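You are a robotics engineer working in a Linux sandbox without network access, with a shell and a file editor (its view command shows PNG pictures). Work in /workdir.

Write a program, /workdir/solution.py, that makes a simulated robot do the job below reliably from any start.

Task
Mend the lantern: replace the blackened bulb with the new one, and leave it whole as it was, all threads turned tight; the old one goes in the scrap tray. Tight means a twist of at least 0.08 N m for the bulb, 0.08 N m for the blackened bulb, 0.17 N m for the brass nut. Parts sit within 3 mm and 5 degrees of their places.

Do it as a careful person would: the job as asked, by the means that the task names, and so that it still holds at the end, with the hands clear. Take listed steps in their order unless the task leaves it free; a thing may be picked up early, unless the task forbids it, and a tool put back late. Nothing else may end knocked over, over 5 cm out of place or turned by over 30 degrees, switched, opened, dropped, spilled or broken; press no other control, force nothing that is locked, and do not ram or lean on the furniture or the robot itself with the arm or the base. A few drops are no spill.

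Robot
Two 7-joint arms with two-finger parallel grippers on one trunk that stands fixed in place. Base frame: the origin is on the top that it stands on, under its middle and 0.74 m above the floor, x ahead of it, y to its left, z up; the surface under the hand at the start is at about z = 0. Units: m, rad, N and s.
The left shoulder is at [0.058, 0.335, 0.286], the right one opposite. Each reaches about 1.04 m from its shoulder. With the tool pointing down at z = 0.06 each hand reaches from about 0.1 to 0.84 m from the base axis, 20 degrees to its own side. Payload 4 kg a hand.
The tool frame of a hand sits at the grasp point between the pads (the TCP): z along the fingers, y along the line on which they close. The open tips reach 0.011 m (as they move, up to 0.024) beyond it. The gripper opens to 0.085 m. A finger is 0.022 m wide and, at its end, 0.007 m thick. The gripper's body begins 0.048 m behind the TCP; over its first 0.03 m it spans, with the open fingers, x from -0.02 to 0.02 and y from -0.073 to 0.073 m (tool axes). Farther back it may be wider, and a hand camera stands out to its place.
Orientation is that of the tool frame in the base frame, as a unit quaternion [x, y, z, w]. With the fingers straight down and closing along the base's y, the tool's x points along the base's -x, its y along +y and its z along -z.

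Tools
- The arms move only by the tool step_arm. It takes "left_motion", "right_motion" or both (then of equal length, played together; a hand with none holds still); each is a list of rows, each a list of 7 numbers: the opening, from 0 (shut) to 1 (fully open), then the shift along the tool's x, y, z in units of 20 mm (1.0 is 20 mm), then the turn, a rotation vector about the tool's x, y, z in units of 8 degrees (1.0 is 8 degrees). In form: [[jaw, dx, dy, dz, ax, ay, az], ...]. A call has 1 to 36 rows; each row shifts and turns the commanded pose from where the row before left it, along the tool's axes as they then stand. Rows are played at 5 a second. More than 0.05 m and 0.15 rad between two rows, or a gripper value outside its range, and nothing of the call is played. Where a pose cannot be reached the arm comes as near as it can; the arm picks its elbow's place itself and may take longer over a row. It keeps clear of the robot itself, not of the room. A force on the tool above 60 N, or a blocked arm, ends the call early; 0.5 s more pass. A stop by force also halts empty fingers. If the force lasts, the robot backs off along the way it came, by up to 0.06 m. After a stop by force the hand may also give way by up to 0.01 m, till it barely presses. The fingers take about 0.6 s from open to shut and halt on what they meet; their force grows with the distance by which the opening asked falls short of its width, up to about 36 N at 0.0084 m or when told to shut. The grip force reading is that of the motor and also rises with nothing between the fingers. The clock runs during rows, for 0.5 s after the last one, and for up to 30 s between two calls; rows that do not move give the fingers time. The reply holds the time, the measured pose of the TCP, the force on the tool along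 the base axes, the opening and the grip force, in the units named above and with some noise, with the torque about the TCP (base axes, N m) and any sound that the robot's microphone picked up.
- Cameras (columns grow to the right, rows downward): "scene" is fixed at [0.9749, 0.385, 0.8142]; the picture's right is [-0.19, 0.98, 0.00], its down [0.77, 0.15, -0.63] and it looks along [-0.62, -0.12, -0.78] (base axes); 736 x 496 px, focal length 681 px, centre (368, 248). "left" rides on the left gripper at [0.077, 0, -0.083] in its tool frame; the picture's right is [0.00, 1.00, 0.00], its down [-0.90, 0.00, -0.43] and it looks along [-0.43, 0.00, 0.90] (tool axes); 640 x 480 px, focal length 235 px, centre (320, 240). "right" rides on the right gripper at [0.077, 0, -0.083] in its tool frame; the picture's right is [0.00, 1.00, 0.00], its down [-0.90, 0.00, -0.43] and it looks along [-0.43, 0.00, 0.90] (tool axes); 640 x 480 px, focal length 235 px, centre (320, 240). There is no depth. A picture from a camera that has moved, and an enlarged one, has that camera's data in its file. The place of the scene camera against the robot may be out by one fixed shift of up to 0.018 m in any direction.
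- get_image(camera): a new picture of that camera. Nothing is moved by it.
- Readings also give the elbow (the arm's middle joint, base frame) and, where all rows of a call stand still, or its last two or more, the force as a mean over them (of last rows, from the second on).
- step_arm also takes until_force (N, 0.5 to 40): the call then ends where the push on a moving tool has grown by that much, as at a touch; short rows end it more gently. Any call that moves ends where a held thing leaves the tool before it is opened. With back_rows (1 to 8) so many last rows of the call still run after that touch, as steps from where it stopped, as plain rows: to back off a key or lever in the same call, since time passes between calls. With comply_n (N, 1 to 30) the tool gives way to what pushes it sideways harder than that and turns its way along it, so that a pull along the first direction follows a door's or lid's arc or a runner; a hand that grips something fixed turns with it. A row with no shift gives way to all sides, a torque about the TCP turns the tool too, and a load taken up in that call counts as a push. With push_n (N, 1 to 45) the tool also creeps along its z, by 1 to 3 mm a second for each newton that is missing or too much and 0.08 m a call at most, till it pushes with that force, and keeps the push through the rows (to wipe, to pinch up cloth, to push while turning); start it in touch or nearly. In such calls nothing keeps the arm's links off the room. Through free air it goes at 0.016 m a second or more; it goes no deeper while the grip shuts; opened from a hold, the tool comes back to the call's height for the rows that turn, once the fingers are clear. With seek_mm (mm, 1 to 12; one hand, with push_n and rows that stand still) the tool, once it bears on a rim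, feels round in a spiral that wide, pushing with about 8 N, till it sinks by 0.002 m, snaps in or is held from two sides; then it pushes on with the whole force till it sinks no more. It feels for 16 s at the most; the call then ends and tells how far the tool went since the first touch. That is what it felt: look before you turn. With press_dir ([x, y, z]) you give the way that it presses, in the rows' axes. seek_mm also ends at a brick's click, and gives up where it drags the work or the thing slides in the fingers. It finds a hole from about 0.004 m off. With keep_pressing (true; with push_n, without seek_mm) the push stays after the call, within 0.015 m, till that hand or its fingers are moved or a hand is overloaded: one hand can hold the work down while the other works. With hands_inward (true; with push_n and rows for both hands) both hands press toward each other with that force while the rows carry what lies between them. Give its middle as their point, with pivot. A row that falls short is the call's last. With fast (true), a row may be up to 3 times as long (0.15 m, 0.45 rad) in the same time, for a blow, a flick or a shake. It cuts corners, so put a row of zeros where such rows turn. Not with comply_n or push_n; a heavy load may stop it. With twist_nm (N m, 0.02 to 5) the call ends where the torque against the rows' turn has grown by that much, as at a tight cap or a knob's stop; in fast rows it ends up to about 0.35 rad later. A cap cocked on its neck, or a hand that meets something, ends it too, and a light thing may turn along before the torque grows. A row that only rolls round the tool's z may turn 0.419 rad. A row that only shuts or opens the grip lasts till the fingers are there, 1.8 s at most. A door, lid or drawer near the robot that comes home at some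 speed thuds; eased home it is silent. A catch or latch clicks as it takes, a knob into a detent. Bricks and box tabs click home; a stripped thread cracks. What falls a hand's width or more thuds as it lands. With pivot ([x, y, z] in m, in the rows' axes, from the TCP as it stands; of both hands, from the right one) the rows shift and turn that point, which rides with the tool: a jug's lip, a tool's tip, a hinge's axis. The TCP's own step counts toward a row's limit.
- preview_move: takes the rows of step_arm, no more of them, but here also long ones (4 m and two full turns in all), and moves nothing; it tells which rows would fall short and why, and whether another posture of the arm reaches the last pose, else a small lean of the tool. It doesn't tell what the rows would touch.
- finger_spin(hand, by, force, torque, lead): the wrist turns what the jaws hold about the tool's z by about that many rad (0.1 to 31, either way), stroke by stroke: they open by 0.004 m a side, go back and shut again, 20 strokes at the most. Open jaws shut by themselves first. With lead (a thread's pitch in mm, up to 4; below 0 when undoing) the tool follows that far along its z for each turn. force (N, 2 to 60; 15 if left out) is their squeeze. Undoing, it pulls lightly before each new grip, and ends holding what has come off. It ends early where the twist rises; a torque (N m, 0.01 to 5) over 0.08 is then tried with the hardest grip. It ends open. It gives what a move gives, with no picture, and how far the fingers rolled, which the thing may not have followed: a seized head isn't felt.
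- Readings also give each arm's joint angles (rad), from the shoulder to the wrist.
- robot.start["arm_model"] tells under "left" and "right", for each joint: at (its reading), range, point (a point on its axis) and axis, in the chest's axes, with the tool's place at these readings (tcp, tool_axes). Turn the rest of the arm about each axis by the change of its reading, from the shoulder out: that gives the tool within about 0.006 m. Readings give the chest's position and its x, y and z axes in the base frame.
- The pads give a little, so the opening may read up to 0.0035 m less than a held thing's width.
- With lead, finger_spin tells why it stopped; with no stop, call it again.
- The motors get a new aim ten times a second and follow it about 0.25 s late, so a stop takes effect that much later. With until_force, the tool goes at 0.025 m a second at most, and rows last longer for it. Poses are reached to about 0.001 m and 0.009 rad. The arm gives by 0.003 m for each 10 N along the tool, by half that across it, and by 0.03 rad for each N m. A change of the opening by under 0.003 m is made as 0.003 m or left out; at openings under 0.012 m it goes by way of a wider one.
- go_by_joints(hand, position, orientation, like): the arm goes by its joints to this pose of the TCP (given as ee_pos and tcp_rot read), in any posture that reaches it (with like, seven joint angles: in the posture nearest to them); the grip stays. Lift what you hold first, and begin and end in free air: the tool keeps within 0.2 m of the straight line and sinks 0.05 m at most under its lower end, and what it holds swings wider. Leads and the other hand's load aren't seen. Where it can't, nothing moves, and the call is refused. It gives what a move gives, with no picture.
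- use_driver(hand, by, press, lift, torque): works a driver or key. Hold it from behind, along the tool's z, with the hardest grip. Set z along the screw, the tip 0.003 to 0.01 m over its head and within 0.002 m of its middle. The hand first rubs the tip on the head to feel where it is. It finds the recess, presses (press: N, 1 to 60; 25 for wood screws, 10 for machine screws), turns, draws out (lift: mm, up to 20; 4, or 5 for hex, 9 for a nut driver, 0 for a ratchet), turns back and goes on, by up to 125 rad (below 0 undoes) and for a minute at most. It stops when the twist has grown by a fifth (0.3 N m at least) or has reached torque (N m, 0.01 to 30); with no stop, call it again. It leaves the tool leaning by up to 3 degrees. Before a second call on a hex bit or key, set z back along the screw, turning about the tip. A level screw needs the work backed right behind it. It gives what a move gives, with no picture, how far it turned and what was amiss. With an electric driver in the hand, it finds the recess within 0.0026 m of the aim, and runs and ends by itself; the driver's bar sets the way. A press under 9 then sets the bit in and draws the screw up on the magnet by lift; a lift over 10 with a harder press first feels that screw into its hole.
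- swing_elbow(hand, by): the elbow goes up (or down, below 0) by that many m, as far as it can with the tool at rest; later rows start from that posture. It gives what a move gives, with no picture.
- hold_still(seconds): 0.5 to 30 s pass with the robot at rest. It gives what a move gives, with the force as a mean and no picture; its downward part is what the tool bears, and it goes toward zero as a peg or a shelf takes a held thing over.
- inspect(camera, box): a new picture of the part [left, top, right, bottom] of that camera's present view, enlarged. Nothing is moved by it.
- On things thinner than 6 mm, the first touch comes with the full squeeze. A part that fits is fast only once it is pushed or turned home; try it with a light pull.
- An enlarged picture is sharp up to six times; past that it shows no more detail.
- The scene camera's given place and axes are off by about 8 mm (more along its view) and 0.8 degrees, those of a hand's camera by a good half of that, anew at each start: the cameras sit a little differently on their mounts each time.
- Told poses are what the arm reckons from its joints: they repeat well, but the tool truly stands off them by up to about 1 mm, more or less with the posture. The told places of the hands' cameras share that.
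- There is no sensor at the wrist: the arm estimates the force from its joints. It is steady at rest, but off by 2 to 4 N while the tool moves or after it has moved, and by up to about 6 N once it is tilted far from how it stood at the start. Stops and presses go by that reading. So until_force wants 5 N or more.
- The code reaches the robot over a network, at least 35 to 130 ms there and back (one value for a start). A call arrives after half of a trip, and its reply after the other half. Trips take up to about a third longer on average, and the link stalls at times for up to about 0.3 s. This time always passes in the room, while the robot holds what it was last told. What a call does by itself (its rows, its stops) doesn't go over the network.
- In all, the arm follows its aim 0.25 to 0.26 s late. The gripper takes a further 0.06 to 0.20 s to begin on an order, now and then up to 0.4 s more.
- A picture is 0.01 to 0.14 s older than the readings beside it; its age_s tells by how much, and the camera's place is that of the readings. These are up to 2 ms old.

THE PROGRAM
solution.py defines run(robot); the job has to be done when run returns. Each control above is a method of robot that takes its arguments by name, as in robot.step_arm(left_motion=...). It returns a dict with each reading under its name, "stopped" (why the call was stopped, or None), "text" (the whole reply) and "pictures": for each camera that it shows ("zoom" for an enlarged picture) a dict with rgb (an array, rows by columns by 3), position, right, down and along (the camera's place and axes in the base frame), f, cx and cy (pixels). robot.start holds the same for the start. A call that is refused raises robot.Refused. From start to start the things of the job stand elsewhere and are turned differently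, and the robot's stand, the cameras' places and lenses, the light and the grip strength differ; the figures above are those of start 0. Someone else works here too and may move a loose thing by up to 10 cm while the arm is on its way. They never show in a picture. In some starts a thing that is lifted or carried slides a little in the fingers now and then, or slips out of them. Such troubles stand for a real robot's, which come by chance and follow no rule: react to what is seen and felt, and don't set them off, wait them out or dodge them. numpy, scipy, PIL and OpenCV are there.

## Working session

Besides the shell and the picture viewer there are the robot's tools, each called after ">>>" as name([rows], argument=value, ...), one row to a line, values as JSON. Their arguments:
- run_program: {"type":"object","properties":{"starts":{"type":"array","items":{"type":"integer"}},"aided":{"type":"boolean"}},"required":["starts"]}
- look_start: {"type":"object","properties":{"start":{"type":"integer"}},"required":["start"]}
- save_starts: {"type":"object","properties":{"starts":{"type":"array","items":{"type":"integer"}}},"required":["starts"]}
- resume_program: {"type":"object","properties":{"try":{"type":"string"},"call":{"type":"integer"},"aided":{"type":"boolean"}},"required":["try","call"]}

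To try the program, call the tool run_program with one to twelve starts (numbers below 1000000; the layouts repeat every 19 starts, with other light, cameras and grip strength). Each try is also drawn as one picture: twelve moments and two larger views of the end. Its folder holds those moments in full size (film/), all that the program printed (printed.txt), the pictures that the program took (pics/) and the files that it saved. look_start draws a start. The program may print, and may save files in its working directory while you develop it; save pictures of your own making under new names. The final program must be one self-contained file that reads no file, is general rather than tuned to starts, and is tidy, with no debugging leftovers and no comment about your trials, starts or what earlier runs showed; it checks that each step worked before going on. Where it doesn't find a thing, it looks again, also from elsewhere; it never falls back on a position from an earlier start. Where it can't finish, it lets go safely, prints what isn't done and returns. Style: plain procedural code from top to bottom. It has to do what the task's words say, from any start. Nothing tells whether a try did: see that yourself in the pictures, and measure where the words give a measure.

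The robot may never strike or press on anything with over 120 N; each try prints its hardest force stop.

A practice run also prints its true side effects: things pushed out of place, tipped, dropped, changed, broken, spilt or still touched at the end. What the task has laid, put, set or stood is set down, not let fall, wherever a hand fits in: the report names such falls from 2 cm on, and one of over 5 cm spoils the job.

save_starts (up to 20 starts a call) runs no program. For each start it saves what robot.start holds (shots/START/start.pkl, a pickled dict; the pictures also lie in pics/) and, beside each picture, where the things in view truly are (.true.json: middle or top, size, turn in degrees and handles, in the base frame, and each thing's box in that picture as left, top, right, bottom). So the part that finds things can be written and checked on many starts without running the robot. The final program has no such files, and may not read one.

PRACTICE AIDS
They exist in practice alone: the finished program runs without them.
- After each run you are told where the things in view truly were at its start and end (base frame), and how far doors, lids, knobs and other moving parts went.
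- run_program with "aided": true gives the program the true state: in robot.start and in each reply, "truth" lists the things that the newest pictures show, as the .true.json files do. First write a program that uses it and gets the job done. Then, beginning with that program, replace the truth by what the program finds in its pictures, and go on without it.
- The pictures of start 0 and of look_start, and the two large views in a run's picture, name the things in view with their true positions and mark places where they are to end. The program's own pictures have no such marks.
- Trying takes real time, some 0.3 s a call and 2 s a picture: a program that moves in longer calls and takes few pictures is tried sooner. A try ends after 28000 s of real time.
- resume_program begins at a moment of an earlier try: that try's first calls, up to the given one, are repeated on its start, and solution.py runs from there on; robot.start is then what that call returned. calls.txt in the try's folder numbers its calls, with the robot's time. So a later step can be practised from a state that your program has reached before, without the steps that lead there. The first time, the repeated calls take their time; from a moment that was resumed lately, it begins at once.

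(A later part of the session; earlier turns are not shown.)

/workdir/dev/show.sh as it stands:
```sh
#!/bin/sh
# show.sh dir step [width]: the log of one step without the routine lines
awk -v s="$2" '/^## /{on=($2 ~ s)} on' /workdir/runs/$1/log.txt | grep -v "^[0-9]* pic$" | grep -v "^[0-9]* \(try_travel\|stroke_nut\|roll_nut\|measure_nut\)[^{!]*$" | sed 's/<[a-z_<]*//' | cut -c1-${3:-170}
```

>>> run_program(starts=[85,89,90,91,92,93,94,96,97,98,99,114], aided=true)

```text
start 85: the program ran to its end; ended at 1263 s after 539 calls; force stops 0; side effects: none; picture: runs/032_start85/film.png
truly, at the start (base frame, m): glass globe middle [0.247, -0.389, 0.103], turned -45.0 degrees; wire cage middle [0.247, -0.389, 0.12], turned -45.0 degrees; bulb middle [0.21, -0.576, 0.016], turned -37.0 degrees; brass nut middle [0.201, -0.342, 0.067], turned -45.0 degrees; brass nut middle [0.294, -0.436, 0.067], turned -45.0 degrees; blackened bulb middle [0.247, -0.389, 0.098], turned -45.0 degrees; scrap tray top [0.517, -0.557, 0.004], turned 155.0 degrees; leaflet middle [0.394, -0.202, 0.133], turned -48.0 degrees; scrap tray middle [0.517, -0.557, 0.015], turned -25.0 degrees; bulb block middle [0.405, -0.649, 0.012], turned -48.0 degrees
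truly, at the end (base frame, m): glass globe middle [0.247, -0.388, 0.103], turned -51.0 degrees; wire cage middle [0.247, -0.389, 0.12], turned -45.0 degrees; bulb middle [0.247, -0.389, 0.098], turned -31.0 degrees; brass nut middle [0.201, -0.342, 0.067], turned -42.0 degrees; blackened bulb middle [0.516, -0.555, 0.021], turned -62.0 degrees; scrap tray top [0.517, -0.557, 0.004], turned 155.0 degrees; bulb block middle [0.405, -0.649, 0.012], turned -48.0 degrees; scrap tray middle [0.517, -0.557, 0.015], turned -25.0 degrees; leaflet middle [0.394, -0.202, 0.133], turned -48.0 degrees
Trying again: the new bulb has to be laid where it is easier to take.
The lantern is mended.

start 89: the program ran to its end; ended at 616 s after 325 calls; force stops 0; side effects: none; picture: runs/032_start89/film.png
truly, at the start (base frame, m): glass globe middle [0.247, -0.389, 0.103], turned -45.0 degrees; wire cage middle [0.247, -0.389, 0.12], turned -45.0 degrees; bulb middle [0.291, -0.592, 0.016], turned -20.0 degrees; brass nut middle [0.201, -0.342, 0.067], turned -45.0 degrees; brass nut middle [0.294, -0.436, 0.067], turned -45.0 degrees; blackened bulb middle [0.247, -0.389, 0.098], turned -45.0 degrees; scrap tray top [0.469, -0.53, 0.004], turned -72.0 degrees; leaflet middle [0.547, -0.232, 0.133], turned -37.0 degrees; bulb block middle [0.367, -0.638, 0.012], turned -58.0 degrees; scrap tray middle [0.469, -0.53, 0.015], turned 108.0 degrees
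truly, at the end (base frame, m): glass globe middle [0.248, -0.388, 0.103], turned -45.0 degrees; wire cage middle [0.256, -0.382, 0.128], turned -45.0 degrees; bulb middle [0.291, -0.592, 0.016], turned -20.0 degrees; brass nut middle [0.239, -0.317, 0.064], turned 110.0 degrees; brass nut middle [0.255, -0.463, 0.064], turned 118.0 degrees; blackened bulb middle [0.247, -0.389, 0.098], turned -45.0 degrees; scrap tray top [0.469, -0.53, 0.004], turned -72.0 degrees; bulb block middle [0.367, -0.638, 0.012], turned -58.0 degrees; scrap tray middle [0.469, -0.53, 0.015], turned 108.0 degrees
Trying again: the right hand came down on something.
Trying again: the right hand came down on something.
Trying again: the right hand came down on something.
Trying again: the right hand came down on something.
Trying again: the right hand came down on something.
Trying again: the right hand came down on something.
Trying again: the right hand came down on something.
Trying again: the right hand came down on something.
Stopped: a grip fails again and again. Not done: taking off the cage, taking off the globe, laying the blackened bulb in the tray, screwing the new bulb tight, putting back the globe, putting back the cage, screwing the far nut tight, screwing the near nut tight.

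start 90: the program ran to its end; ended at 1215 s after 497 calls; force stops 0; side effects: none; picture: runs/032_start90/film.png
truly, at the start (base frame, m): glass globe middle [0.247, -0.389, 0.103], turned -45.0 degrees; wire cage middle [0.247, -0.389, 0.12], turned -45.0 degrees; bulb middle [0.377, -0.521, 0.016], turned 101.0 degrees; brass nut middle [0.201, -0.342, 0.067], turned -45.0 degrees; brass nut middle [0.294, -0.436, 0.067], turned -45.0 degrees; blackened bulb middle [0.247, -0.389, 0.098], turned -45.0 degrees; scrap tray top [0.542, -0.496, 0.004], turned 131.0 degrees; leaflet middle [0.389, -0.169, 0.133], turned -29.0 degrees; scrap tray middle [0.542, -0.496, 0.015], turned -49.0 degrees; bulb block middle [0.308, -0.631, 0.012], turned -55.0 degrees
truly, at the end (base frame, m): glass globe middle [0.249, -0.389, 0.103], turned -45.0 degrees; wire cage middle [0.247, -0.389, 0.12], turned -45.0 degrees; bulb middle [0.247, -0.389, 0.098], turned -104.0 degrees; brass nut middle [0.201, -0.342, 0.067], turned 58.0 degrees; brass nut middle [0.294, -0.436, 0.067], turned 0.0 degrees; blackened bulb middle [0.538, -0.492, 0.021], turned 133.0 degrees; scrap tray top [0.542, -0.496, 0.004], turned 131.0 degrees; bulb block middle [0.308, -0.631, 0.012], turned -55.0 degrees; leaflet middle [0.389, -0.169, 0.133], turned -29.0 degrees
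The lantern is mended.

start 91: the program ran to its end; ended at 1211 s after 514 calls; force stops 0; side effects: none; picture: runs/032_start91/film.png
truly, at the start (base frame, m): glass globe middle [0.247, -0.389, 0.103], turned -45.0 degrees; wire cage middle [0.247, -0.389, 0.12], turned -45.0 degrees; bulb middle [0.203, -0.575, 0.016], turned -179.0 degrees; brass nut middle [0.201, -0.342, 0.067], turned -45.0 degrees; brass nut middle [0.294, -0.436, 0.067], turned -45.0 degrees; blackened bulb middle [0.247, -0.389, 0.098], turned -45.0 degrees; scrap tray top [0.443, -0.472, 0.004], turned 134.0 degrees; scrap tray middle [0.443, -0.472, 0.015], turned -46.0 degrees; leaflet middle [0.487, -0.21, 0.133], turned -54.0 degrees; bulb block middle [0.399, -0.633, 0.012], turned -55.0 degrees
truly, at the end (base frame, m): glass globe middle [0.248, -0.388, 0.103], turned -137.0 degrees; wire cage middle [0.248, -0.389, 0.12], turned -45.0 degrees; bulb middle [0.247, -0.389, 0.098], turned 52.0 degrees; brass nut middle [0.201, -0.342, 0.067], turned 32.0 degrees; brass nut middle [0.294, -0.436, 0.067], turned 102.0 degrees; blackened bulb middle [0.442, -0.477, 0.021], turned -31.0 degrees; scrap tray top [0.443, -0.472, 0.004], turned 134.0 degrees; bulb block middle [0.399, -0.633, 0.012], turned -55.0 degrees
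The lantern is mended.

start 92: the program ran to its end; ended at 1220 s after 514 calls; force stops 0; side effects: none; picture: runs/032_start92/film.png
truly, at the start (base frame, m): glass globe middle [0.247, -0.389, 0.103], turned -45.0 degrees; wire cage middle [0.247, -0.389, 0.12], turned -45.0 degrees; bulb middle [0.26, -0.656, 0.016], turned -124.0 degrees; brass nut middle [0.201, -0.342, 0.067], turned -45.0 degrees; brass nut middle [0.294, -0.436, 0.067], turned -45.0 degrees; blackened bulb middle [0.247, -0.389, 0.098], turned -45.0 degrees; scrap tray top [0.538, -0.536, 0.004], turned 126.0 degrees; leaflet middle [0.374, -0.194, 0.133], turned -34.0 degrees; bulb block middle [0.364, -0.611, 0.012], turned -54.0 degrees; scrap tray middle [0.538, -0.536, 0.015], turned -54.0 degrees
truly, at the end (base frame, m): glass globe middle [0.247, -0.389, 0.103], turned 45.0 degrees; wire cage middle [0.247, -0.389, 0.12], turned -45.0 degrees; bulb middle [0.247, -0.389, 0.098], turned -76.0 degrees; brass nut middle [0.201, -0.342, 0.067], turned 111.0 degrees; brass nut middle [0.294, -0.436, 0.067], turned -26.0 degrees; blackened bulb middle [0.531, -0.541, 0.021], turned -60.0 degrees; scrap tray top [0.538, -0.536, 0.004], turned 126.0 degrees; bulb block middle [0.364, -0.611, 0.012], turned -54.0 degrees; leaflet middle [0.374, -0.194, 0.133], turned -34.0 degrees
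Trying again: the right hand missed its grip.
The lantern is mended.

start 93: the program ran to its end; ended at 1233 s after 520 calls; force stops 0; side effects: none; picture: runs/032_start93/film.png
truly, at the start (base frame, m): glass globe middle [0.247, -0.389, 0.103], turned -45.0 degrees; wire cage middle [0.247, -0.389, 0.12], turned -45.0 degrees; bulb middle [0.26, -0.567, 0.016], turned -107.0 degrees; brass nut middle [0.201, -0.342, 0.067], turned -45.0 degrees; brass nut middle [0.294, -0.436, 0.067], turned -45.0 degrees; blackened bulb middle [0.247, -0.389, 0.098], turned -45.0 degrees; scrap tray top [0.535, -0.459, 0.004], turned 136.0 degrees; leaflet middle [0.384, -0.144, 0.133], turned -55.0 degrees; bulb block middle [0.452, -0.574, 0.012], turned -46.0 degrees; scrap tray middle [0.535, -0.459, 0.015], turned -44.0 degrees
truly, at the end (base frame, m): glass globe middle [0.248, -0.389, 0.103], turned -41.0 degrees; wire cage middle [0.248, -0.389, 0.12], turned -45.0 degrees; bulb middle [0.247, -0.389, 0.098], turned -77.0 degrees; brass nut middle [0.201, -0.342, 0.067], turned 59.0 degrees; brass nut middle [0.294, -0.436, 0.067], turned 55.0 degrees; blackened bulb middle [0.536, -0.464, 0.021], turned -150.0 degrees; scrap tray top [0.535, -0.459, 0.004], turned 136.0 degrees; bulb block middle [0.452, -0.574, 0.012], turned -46.0 degrees; leaflet middle [0.384, -0.144, 0.133], turned -55.0 degrees
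The lantern is mended.

start 94: the program ran to its end; ended at 1427 s after 708 calls; force stops 0; side effects: none; picture: runs/032_start94/film.png
truly, at the start (base frame, m): glass globe middle [0.247, -0.389, 0.103], turned -45.0 degrees; wire cage middle [0.247, -0.389, 0.12], turned -45.0 degrees; bulb middle [0.356, -0.714, 0.016], turned -104.0 degrees; brass nut middle [0.201, -0.342, 0.067], turned -45.0 degrees; brass nut middle [0.294, -0.436, 0.067], turned -45.0 degrees; blackened bulb middle [0.247, -0.389, 0.098], turned -45.0 degrees; scrap tray top [0.449, -0.522, 0.004], turned 136.0 degrees; scrap tray middle [0.449, -0.522, 0.015], turned -44.0 degrees; bulb block middle [0.319, -0.625, 0.012], turned -28.0 degrees; leaflet middle [0.52, -0.254, 0.133], turned -38.0 degrees
truly, at the end (base frame, m): glass globe middle [0.248, -0.389, 0.103], turned 39.0 degrees; wire cage middle [0.248, -0.388, 0.12], turned -45.0 degrees; bulb middle [0.247, -0.389, 0.098], turned 44.0 degrees; brass nut middle [0.201, -0.342, 0.067], turned -41.0 degrees; brass nut middle [0.294, -0.436, 0.067], turned 94.0 degrees; blackened bulb middle [0.46, -0.524, 0.021], turned 91.0 degrees; scrap tray top [0.449, -0.522, 0.004], turned 136.0 degrees; bulb block middle [0.319, -0.625, 0.012], turned -28.0 degrees; scrap tray middle [0.449, -0.522, 0.015], turned -44.0 degrees
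Trying again: the right hand lost what it held.
Trying again: a nut is not where it should be.
Trying again: a part does not go into its seat.
The lantern is mended.

start 96: the program ran to its end; ended at 1195 s after 497 calls; force stops 0; side effects: none; picture: runs/032_start96/film.png
truly, at the start (base frame, m): glass globe middle [0.247, -0.389, 0.103], turned -45.0 degrees; wire cage middle [0.247, -0.389, 0.12], turned -45.0 degrees; bulb middle [0.363, -0.708, 0.016], turned -67.0 degrees; brass nut middle [0.201, -0.342, 0.067], turned -45.0 degrees; brass nut middle [0.294, -0.436, 0.067], turned -45.0 degrees; blackened bulb middle [0.247, -0.389, 0.098], turned -45.0 degrees; scrap tray top [0.439, -0.519, 0.004], turned 121.0 degrees; leaflet middle [0.56, -0.22, 0.133], turned -41.0 degrees; scrap tray middle [0.439, -0.519, 0.015], turned -59.0 degrees; bulb block middle [0.291, -0.6, 0.012], turned -41.0 degrees
truly, at the end (base frame, m): glass globe middle [0.248, -0.389, 0.103], turned -45.0 degrees; wire cage middle [0.249, -0.389, 0.12], turned -45.0 degrees; bulb middle [0.247, -0.389, 0.098], turned -87.0 degrees; brass nut middle [0.201, -0.342, 0.067], turned 33.0 degrees; brass nut middle [0.294, -0.436, 0.067], turned -4.0 degrees; blackened bulb middle [0.442, -0.52, 0.021], turned 103.0 degrees; scrap tray top [0.439, -0.519, 0.004], turned 121.0 degrees; bulb block middle [0.291, -0.6, 0.012], turned -41.0 degrees; scrap tray middle [0.439, -0.519, 0.015], turned -59.0 degrees
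The lantern is mended.

start 97: the program ran to its end; ended at 1189 s after 491 calls; force stops 0; side effects: none; picture: runs/032_start97/film.png
truly, at the start (base frame, m): glass globe middle [0.247, -0.389, 0.103], turned -45.0 degrees; wire cage middle [0.247, -0.389, 0.12], turned -45.0 degrees; bulb middle [0.359, -0.549, 0.016], turned -19.0 degrees; brass nut middle [0.201, -0.342, 0.067], turned -45.0 degrees; brass nut middle [0.294, -0.436, 0.067], turned -45.0 degrees; blackened bulb middle [0.247, -0.389, 0.098], turned -45.0 degrees; scrap tray top [0.493, -0.608, 0.004], turned 137.0 degrees; scrap tray middle [0.493, -0.608, 0.015], turned -43.0 degrees; bulb block middle [0.267, -0.618, 0.012], turned -44.0 degrees; leaflet middle [0.39, -0.189, 0.133], turned -55.0 degrees
truly, at the end (base frame, m): glass globe middle [0.248, -0.388, 0.103], turned 45.0 degrees; wire cage middle [0.247, -0.389, 0.12], turned -45.0 degrees; bulb middle [0.247, -0.389, 0.098], turned -112.0 degrees; brass nut middle [0.201, -0.342, 0.067], turned -3.0 degrees; brass nut middle [0.294, -0.436, 0.067], turned 81.0 degrees; blackened bulb middle [0.492, -0.603, 0.02], turned -168.0 degrees; scrap tray top [0.493, -0.608, 0.004], turned 137.0 degrees; bulb block middle [0.267, -0.618, 0.012], turned -44.0 degrees; scrap tray middle [0.493, -0.608, 0.015], turned -43.0 degrees; leaflet middle [0.39, -0.189, 0.133], turned -55.0 degrees
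The lantern is mended.

start 98: the program ran to its end; ended at 1401 s after 641 calls; force stops 0; side effects: none; picture: runs/032_start98/film.png
truly, at the start (base frame, m): glass globe middle [0.247, -0.389, 0.103], turned -45.0 degrees; wire cage middle [0.247, -0.389, 0.12], turned -45.0 degrees; bulb middle [0.311, -0.692, 0.016], turned -134.0 degrees; brass nut middle [0.294, -0.436, 0.067], turned -45.0 degrees; blackened bulb middle [0.247, -0.389, 0.098], turned -45.0 degrees; scrap tray top [0.525, -0.533, 0.004], turned 103.0 degrees; bulb block middle [0.38, -0.641, 0.012], turned -50.0 degrees; leaflet middle [0.406, -0.124, 0.133], turned -38.0 degrees; scrap tray middle [0.525, -0.533, 0.015], turned -77.0 degrees
truly, at the end (base frame, m): glass globe middle [0.247, -0.389, 0.103], turned -51.0 degrees; wire cage middle [0.247, -0.389, 0.12], turned -45.0 degrees; bulb middle [0.247, -0.389, 0.098], turned -102.0 degrees; brass nut middle [0.201, -0.342, 0.067], turned 24.0 degrees; brass nut middle [0.294, -0.436, 0.067], turned -150.0 degrees; blackened bulb middle [0.528, -0.534, 0.021], turned -63.0 degrees; scrap tray top [0.525, -0.533, 0.004], turned 103.0 degrees; bulb block middle [0.38, -0.641, 0.012], turned -50.0 degrees; leaflet middle [0.406, -0.124, 0.133], turned -38.0 degrees
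Trying again: the right hand missed its grip.
Trying again: a part does not go into its seat.
Stopped: a nut jams above its seat. Not done: screwing the near nut tight.

start 99: the program ran to its end; ended at 795 s after 325 calls; force stops 0; side effects: none; picture: runs/032_start99/film.png
truly, at the start (base frame, m): glass globe middle [0.247, -0.389, 0.103], turned -45.0 degrees; wire cage middle [0.247, -0.389, 0.12], turned -45.0 degrees; bulb middle [0.425, -0.669, 0.016], turned -6.0 degrees; brass nut middle [0.201, -0.342, 0.067], turned -45.0 degrees; brass nut middle [0.294, -0.436, 0.067], turned -45.0 degrees; blackened bulb middle [0.247, -0.389, 0.098], turned -45.0 degrees; scrap tray top [0.463, -0.517, 0.004], turned 140.0 degrees; leaflet middle [0.418, -0.147, 0.133], turned -56.0 degrees; scrap tray middle [0.463, -0.517, 0.015], turned -40.0 degrees; bulb block middle [0.299, -0.57, 0.012], turned -82.0 degrees
truly, at the end (base frame, m): wire cage middle [0.627, -0.666, 0.064], turned -120.0 degrees; bulb middle [0.247, -0.389, 0.099], turned 146.0 degrees; brass nut middle [0.239, -0.316, 0.064], turned -179.0 degrees; brass nut middle [0.256, -0.462, 0.064], turned -152.0 degrees; blackened bulb middle [0.458, -0.523, 0.021], turned -61.0 degrees; scrap tray top [0.463, -0.517, 0.004], turned 140.0 degrees; bulb block middle [0.299, -0.57, 0.012], turned -82.0 degrees; scrap tray middle [0.463, -0.517, 0.015], turned -40.0 degrees; leaflet middle [0.418, -0.147, 0.133], turned -56.0 degrees
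Stopped: the right hand finds no clear way. Not done: screwing the new bulb tight, putting back the globe, putting back the cage, screwing the far nut tight, screwing the near nut tight.
The right hand may not be clear: the right hand finds no clear way.

start 114: the program ran to its end; ended at 1194 s after 503 calls; force stops 0; side effects: none; picture: runs/032_start114/film.png
truly, at the start (base frame, m): glass globe middle [0.389, 0.247, 0.103], turned 45.0 degrees; wire cage middle [0.389, 0.247, 0.12], turned 45.0 degrees; bulb middle [0.488, 0.386, 0.016], turned 7.0 degrees; brass nut middle [0.342, 0.201, 0.067], turned 45.0 degrees; brass nut middle [0.436, 0.294, 0.067], turned 45.0 degrees; blackened bulb middle [0.389, 0.247, 0.098], turned 45.0 degrees; scrap tray top [0.567, 0.527, 0.004], turned -126.0 degrees; leaflet middle [0.278, 0.534, 0.133], turned 40.0 degrees; scrap tray middle [0.567, 0.527, 0.015], turned 54.0 degrees
truly, at the end (base frame, m): glass globe middle [0.39, 0.248, 0.103], turned 50.0 degrees; wire cage middle [0.39, 0.248, 0.12], turned 45.0 degrees; bulb middle [0.389, 0.247, 0.098], turned 100.0 degrees; brass nut middle [0.342, 0.201, 0.067], turned 51.0 degrees; brass nut middle [0.436, 0.294, 0.067], turned 94.0 degrees; blackened bulb middle [0.563, 0.519, 0.021], turned 166.0 degrees; scrap tray top [0.567, 0.527, 0.004], turned -126.0 degrees; leaflet middle [0.278, 0.534, 0.133], turned 40.0 degrees; scrap tray middle [0.567, 0.527, 0.015], turned 54.0 degrees
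The lantern is mended.
```

```bash
cd /workdir; cat dev/sh2.sh; dev/sh2.sh 032_start89 "take_off_cage" 260 | head -70
```

```text
#!/bin/sh
# sh2.sh dir step [width]: compact view
/workdir/dev/show.sh $1 "$2" 400 | sed 's/F\[[^]]*\] M[-0-9.]* //; s/ q\[[^]]*\]//; s/ (\(left\|right\) hand)//; s/no reach.*(row/no reach (row/' | cut -c1-${3:-150}
## take_off_cage at call 190 t450
191 set_opening r t451 258.8 -468.0 116.5 y-63 l15 w49.9/0 e-11
196 close_in r t456 247.9 -389.9 223.5 y-135 l0 w49.9/0 e10
197 close_in r t458 247.6 -390.9 193.0 y-135 l0 w49.9/0 e6
198 set_opening r t459 247.5 -391.0 193.0 y-135 l0 w22.1/36 e5 {cage [ 248 -390  120] y-45 t0 hand[ 0.5 -0.3 73. ]}
199 set_aside r t461 247.2 -390.9 210.8 y-135 l0 w22.1/36 e8 {cage [ 248 -390  138] y-45 t0 hand[ 0.7  0.  72.8]}
200 set_aside r t462 247.6 -390.5 259.3 y-135 l0 w12.0/0 e13 !row 4: the held thing left the tool {cage [ 252 -389  131] y-45 t2}
201 set_opening r t463 247.8 -390.7 258.8 y-135 l0 w49.9/0 e13 {globe [ 249 -389  103] y-45 t0} {cage [ 257 -384  130] y-45 t9}
202 leave r t464 247.8 -390.6 310.0 y-135 l0 w49.9/0 e16
203 set_opening r t465 247.8 -390.6 309.6 y-135 l0 w49.9/0 e16
207 close_in r t470 248.7 -390.6 223.6 y135 l0 w49.9/0 e25
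208 close_in r t471 248.7 -390.4 213.4 y135 l0 w49.9/0 e23 !row 1: force
209 close_in r t472 247.9 -390.0 242.8 y135 l0 w49.9/0 e27 {cage [ 257 -383  130] y-45 t10}
  RAISE take_off_cage Slipped('the right hand came down on something') ['wrapped', 'take_off_cage', 'close_in']
210 _run_code r t474 247.9 -390.2 242.7 y135 l0 w49.9/0 e27
## take_off_cage at call 210 t474
211 set_opening r t474 247.9 -390.2 242.7 y135 l0 w49.9/0 e27
215 close_in r t479 248.1 -389.8 222.8 y-135 l0 w49.9/0 e9
216 close_in r t481 247.8 -390.7 193.0 y-135 l0 w49.9/0 e5
217 set_opening r t482 248.7 -391.4 197.2 y-135 l0 w12.0/0 e6 {globe [ 248 -388  103] y-45 t0 hand[ 1.4 -3.3 94.2]} {cage [ 256 -382  128] y-45 t11 hand[11.5 -1.8 69.2]}
218 set_opening r t484 248.5 -391.5 197.5 y-135 l0 w49.9/0 e6 {cage [ 256 -383  128] y-45 t11 hand[10.8 -1.  69.6]}
223 close_in r t489 247.4 -390.9 222.5 y135 l0 w49.9/0 e20
224 close_in r t491 248.1 -390.3 210.7 y135 l1 w49.9/1 e18 !row 1: force {globe [ 249 -388  103] y-44 t0}
225 close_in r t492 248.1 -390.3 240.3 y135 l0 w49.9/0 e23 {globe [ 248 -388  103] y-44 t0}
  RAISE take_off_cage Slipped('the right hand came down on something') ['wrapped', 'take_off_cage', 'close_in']
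226 _run_code r t493 248.0 -390.2 240.2 y135 l0 w49.9/0 e23
## take_off_cage at call 226 t493
227 set_opening r t494 248.0 -390.2 240.2 y135 l0 w49.9/0 e23
231 close_in r t499 248.9 -390.8 223.6 y-135 l0 w49.9/0 e9
232 close_in r t500 247.3 -389.1 192.5 y-135 l0 w49.9/0 e5
233 set_opening r t502 248.8 -390.3 197.8 y-135 l0 w8.9/5 e6 {globe [ 249 -388  103] y-45 t0 hand[ 1.1 -1.8 94.8]} {cage [ 256 -382  128] y-45 t11 hand[10.4 -1.  69.9]}
234 set_opening r t504 248.4 -390.4 198.3 y-135 l0 w50.4/0 e6 {globe [ 248 -388  103] y-45 t0 hand[ 0.7 -2.3 95.3]}
239 close_in r t510 248.3 -390.4 223.0 y135 l0 w50.4/0 e17
240 close_in r t511 249.0 -390.0 210.8 y135 l0 w50.4/1 e15 !row 1: force
241 close_in r t512 248.4 -389.8 241.2 y135 l0 w50.4/0 e20
  RAISE take_off_cage Slipped('the right hand came down on something') ['wrapped', 'take_off_cage', 'close_in']
242 _run_code r t513 248.2 -389.9 241.0 y135 l0 w50.4/0 e19
## take_off_cage at call 242 t513
243 set_opening r t514 248.2 -389.9 241.0 y135 l0 w50.4/0 e19
247 close_in r t519 247.9 -390.1 223.5 y-136 l0 w50.4/0 e8
248 close_in r t521 247.9 -390.3 193.0 y-136 l0 w50.4/0 e4
249 set_opening r t522 248.9 -390.7 197.8 y-136 l0 w8.9/5 e5 {globe [ 249 -388  103] y-45 t0 hand[ 1.6 -2.6 94.8]}
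250 set_opening r t524 248.5 -390.5 198.3 y-136 l0 w50.4/0 e5 {globe [ 248 -388  103] y-45 t0 hand[ 1.1 -2.9 95.3]} {cage [ 256 -383  128] y-45 t11 hand[10.4 -0.7 70.3]}
255 close_in r t530 247.7 -390.7 222.8 y134 l0 w50.4/0 e16
256 close_in r t532 248.3 -389.9 210.8 y134 l0 w50.4/0 e14 !row 1: force {globe [ 249 -388  103] y-45 t0}
257 close_in r t533 247.7 -389.5 240.6 y134 l0 w50.4/0 e19
  RAISE take_off_cage Slipped('the right hand came down on something') ['wrapped', 'take_off_cage', 'close_in']
258 _run_code r t534 247.7 -389.5 240.4 y134 l0 w50.4/0 e18
## take_off_cage at call 258 t534
259 set_opening r t535 247.7 -389.5 240.4 y134 l0 w50.4/0 e18
263 close_in r t540 247.5 -390.2 222.4 y-135 l0 w50.4/0 e8
264 close_in r t541 247.1 -390.0 193.9 y-135 l0 w50.4/0 e5
265 set_opening r t543 248.3 -391.4 197.2 y-135 l0 w12.5/0 e5 {globe [ 248 -388  103] y-45 t0 hand[ 1.8 -2.8 94.2]} {cage [ 256 -382  128] y-45 t11 hand[11.8 -1.3 69.2]}
266 set_opening r t544 248.1 -391.2 197.5 y-135 l0 w50.4/0 e5
271 close_in r t550 248.1 -390.9 223.3 y135 l0 w50.4/0 e15
272 close_in r t551 248.1 -390.1 210.9 y135 l0 w50.4/0 e12 !row 1: force
273 close_in r t552 247.9 -390.0 240.7 y135 l0 w50.4/0 e17
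  RAISE take_off_cage Slipped('the right hand came down on something') ['wrapped', 'take_off_cage', 'close_in']
274 _run_code r t554 247.8 -390.0 240.4 y135 l0 w50.4/0 e17
## take_off_cage at call 274 t554
275 set_opening r t554 247.8 -390.0 240.4 y135 l0 w50.4/0 e17
279 close_in r t559 248.2 -390.5 223.5 y-135 l0 w50.4/0 e6
280 close_in r t561 246.9 -390.0 193.1 y-135 l0 w50.4/0 e3
281 set_opening r t562 248.0 -391.0 197.2 y-135 l0 w12.5/0 e4
282 set_opening r t564 248.0 -391.0 197.6 y-135 l0 w50.4/0 e4
287 close_in r t569 247.7 -389.8 223.3 y135 l0 w50.4/0 e12
288 close_in r t571 247.5 -390.6 211.0 y135 l0 w50.4/1 e10 !row 1: force
289 close_in r t572 247.7 -390.3 240.1 y135 l0 w50.4/0 e14
  RAISE take_off_cage Slipped('the right hand came down on something') ['wrapped', 'take_off_cage', 'close_in']
290 _run_code r t573 247.8 -390.1 240.5 y135 l0 w50.4/0 e14
```

```bash
cd /workdir && dev/sh2.sh 032_start99 "fit_new_bulb" 420 | head -70
```

```text
## fit_new_bulb at call 245 t611
246 set_opening r t612 392.4 -485.9 199.7 y155 l0 w46.0/0 e-1
  = sight_bulb [ 0.4234 -0.6831  0.0165]
  = sight_bulb [ 0.4234 -0.6831  0.0165]
  = find [ 0.4234 -0.6831  0.0165]
257 close_in r t623 422.6 -687.0 69.9 y86 l30 w46.0/0 e8
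258 close_in r t625 422.9 -687.0 28.8 y86 l30 w46.0/0 e8
259 set_opening r t626 423.1 -687.8 29.3 y86 l30 w32.9/20 e8 {bulb [ 424 -670   16] y-6 t91 hand[-8.8  0.4 20.4]}
  = pick_new_bulb ([-0.0425 -0.      0.039 ], [ 0.8638 -0.     -0.5039])
260 stand_new_bulb r t628 423.1 -687.4 49.5 y86 l30 w32.9/20 e7 {bulb [ 425 -669   36] y-6 t91 hand[-9.3 -0.5 20.9]}
262 try_travel r t629 422.9 -687.1 69.4 y86 l30 w32.9/19 e7 {bulb [ 424 -669   56] y-5 t91 hand[-9.   0.2 20.7]}
263 try_travel r t634 255.4 -381.5 183.5 y43 l60 w32.9/20 e28 {bulb [ 246 -390  165] y9 t1 hand[-9.6  0.  20.3]}
264 try_travel r t634 256.8 -381.1 171.5 y42 l60 w32.9/20 e28 {bulb [ 248 -390  153] y9 t1 hand[-9.6 -0.6 20.1]}
265 lower_into r t636 255.5 -380.7 152.5 y42 l60 w32.9/19 e29 {bulb [ 247 -389  134] y9 t1 hand[-10.   -0.3  19.6]}
266 land r t637 255.5 -380.5 154.0 y42 l60 w32.9/19 e29 {bulb [ 247 -389  135] y9 t1 hand[-10.3  -0.5  20. ]}
267 land r t637 255.5 -380.6 153.9 y42 l60 w32.9/20 e29
268 land r t638 256.7 -381.0 152.7 y43 l60 w32.9/19 e29 {bulb [ 248 -390  134] y9 t1 hand[-10.   -0.8  20.2]}
269 land r t639 256.3 -381.0 153.9 y43 l59 w32.9/19 e29 {bulb [ 247 -390  135] y9 t2 hand[-9.7 -0.5 20.7]}
270 feel_down r t643 256.2 -380.4 127.1 y43 l59 w32.9/19 e29 !row 16: force {bulb [ 247 -389  108] y9 t0 hand[-10.1  -0.2  20.5]}
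271 set_opening r t644 256.2 -380.4 127.0 y43 l59 w45.5/0 e29
272 stand_new_bulb r t645 256.1 -380.8 197.4 y43 l59 w45.5/0 e27
273 set_opening r t646 256.0 -380.9 197.1 y43 l59 w49.7/0 e27
274 keep_elbow_up r t648 256.1 -381.1 197.2 y43 l59 w49.7/0 e12 !right hand out of reach, approached as far as the arm can: row 1
279 close_in r t654 247.6 -388.5 181.1 y163 l0 w49.7/0 e-5
280 close_in r t656 246.4 -388.9 140.6 y162 l0 w49.7/0 e0
281 set_opening r t657 246.3 -388.8 140.7 y163 l0 w32.0/17 e-0
282 spin_bulb r t705 246.8 -389.2 134.1 y90 l1 w48.1/0 e0 !fingers rolled: 10.681|strokes: 5 {bulb [ 247 -389  102] y117 t0 hand[-0.   0.3 32.1]}
283 spin_bulb r t787 245.4 -392.6 133.0 y-121 l1 w48.1/0 e106 !fingers rolled: 5.637|strokes: 8 {bulb [ 247 -389   99] y146 t0 hand[ 3.5 -0.3 34. ]}
284 set_opening r t788 245.4 -392.5 133.0 y-121 l1 w50.8/0 e106
285 no reach (row 1: the arm would meet the robot's body; short by 0.06 m and 0.0 rad; another posture of the arm reaches the last pose)
286 set_opening r t789 245.4 -392.6 133.0 y-121 l1 w50.8/0 e106
287 keep_elbow_up r t790 245.4 -392.6 133.0 y-121 l1 w50.8/0 e106 !right hand out of reach, approached as far as the arm can: row 1
288 no reach (row 1: the arm would meet the robot's body; short by 0.06 m and 0.0 rad; another posture of the arm reaches the last pose)
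289 no reach (row 1: the arm would meet the robot's body; short by 0.072 m and 0.0 rad; another posture of the arm reaches the last pose)
290 no reach (row 1: the arm would meet the robot's body; short by 0.072 m and 0.0 rad; another posture of the arm reaches the last pose)
291 no reach (row 1: the arm would meet the robot's body; short by 0.072 m and 0.0 rad; another posture of the arm reaches the last pose)
292 no reach (row 1: the arm would meet the robot's body; short by 0.072 m and 0.0 rad; another posture of the arm reaches the last pose)
293 no reach (row 1: the arm would meet the robot's body; short by 0.072 m and 0.0 rad; another posture of the arm reaches the last pose)
294 no reach (row 1: the arm would meet the robot's body; short by 0.072 m and 0.0 rad; another posture of the arm reaches the last pose)
295 no reach (row 1: the arm would meet the robot's body; short by 0.072 m and 0.0 rad; another posture of the arm reaches the last pose)
296 no reach (row 1: the arm would meet the robot's body; short by 0.072 m and 0.0 rad; another posture of the arm reaches the last pose)
297 no reach (row 1: the arm would meet the robot's body; short by 0.06 m and 0.0 rad; another posture of the arm reaches the last pose)
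298 no reach (row 1: the arm would meet the robot's body; short by 0.072 m and 0.0 rad; another posture of the arm reaches the last pose)
299 no reach (row 1: the arm would meet the robot's body; short by 0.072 m and 0.0 rad; another posture of the arm reaches the last pose)
300 no reach (row 1: the arm would meet the robot's body; short by 0.072 m and 0.0 rad; another posture of the arm reaches the last pose)
301 no reach (row 1: the arm would meet the robot's body; short by 0.072 m and 0.0 rad; another posture of the arm reaches the last pose)
302 no reach (row 1: the arm would meet the robot's body; short by 0.072 m and 0.0 rad; another posture of the arm reaches the last pose)
303 no reach (row 1: the arm would meet the robot's body; short by 0.072 m and 0.0 rad; another posture of the arm reaches the last pose)
304 no reach (row 1: the arm would meet the robot's body; short by 0.072 m and 0.0 rad; another posture of the arm reaches the last pose)
305 no reach (row 1: the arm would meet the robot's body; short by 0.072 m and 0.0 rad; another posture of the arm reaches the last pose)
  RAISE spin_bulb NoWay('the right hand finds no clear way')
  RAISE fit_new_bulb NoWay('the right hand finds no clear way') ['wrapped', 'spin_bulb', 'grip_bulb_in_socket', 'travel_to_any']
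306 set_opening r t793 245.4 -392.5 133.0 y-121 l1 w62.8/0 e106
307 keep_elbow_up r t794 245.4 -392.5 133.0 y-121 l1 w62.8/0 e106 !right hand out of reach, approached as far as the arm can: row 1
308 no reach (row 1: the arm would meet the robot's body; short by 0.06 m and 0.0 rad; another posture of the arm reaches the last pose)
309 no reach (row 1: the arm would meet the robot's body; short by 0.069 m and 0.0 rad; another posture of the arm reaches the last pose)
310 no reach (row 1: the arm would meet the robot's body; short by 0.069 m and 0.0 rad; another posture of the arm reaches the last pose)
311 no reach (row 1: the arm would meet the robot's body; short by 0.069 m and 0.0 rad; another posture of the arm reaches the last pose)
312 no reach (row 1: the arm would meet the robot's body; short by 0.069 m and 0.0 rad; another posture of the arm reaches the last pose)
313 no reach (row 1: the arm would meet the robot's body; short by 0.069 m and 0.0 rad; another posture of the arm reaches the last pose)
314 no reach (row 1: the arm would meet the robot's body; short by 0.069 m and 0.0 rad; another posture of the arm reaches the last pose)
315 no reach (row 1: the arm would meet the robot's body; short by 0.069 m and 0.0 rad; another posture of the arm reaches the last pose)
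316 no reach (row 1: the arm would meet the robot's body; short by 0.069 m and 0.0 rad; another posture of the arm reaches the last pose)
317 no reach (row 1: the arm would meet the robot's body; short by 0.06 m and 0.0 rad; another posture of the arm reaches the last pose)
318 no reach (row 1: the arm would meet the robot's body; short by 0.069 m and 0.0 rad; another posture of the arm reaches the last pose)
319 no reach (row 1: the arm would meet the robot's body; short by 0.069 m and 0.0 rad; another posture of the arm reaches the last pose)
320 no reach (row 1: the arm would meet the robot's body; short by 0.069 m and 0.0 rad; another posture of the arm reaches the last pose)
321 no reach (row 1: the arm would meet the robot's body; short by 0.069 m and 0.0 rad; another posture of the arm reaches the last pose)
322 no reach (row 1: the arm would meet the robot's body; short by 0.069 m and 0.0 rad; another posture of the arm reaches the last pose)
323 no reach (row 1: the arm would meet the robot's body; short by 0.069 m and 0.0 rad; another posture of the arm reaches the last pose)
```

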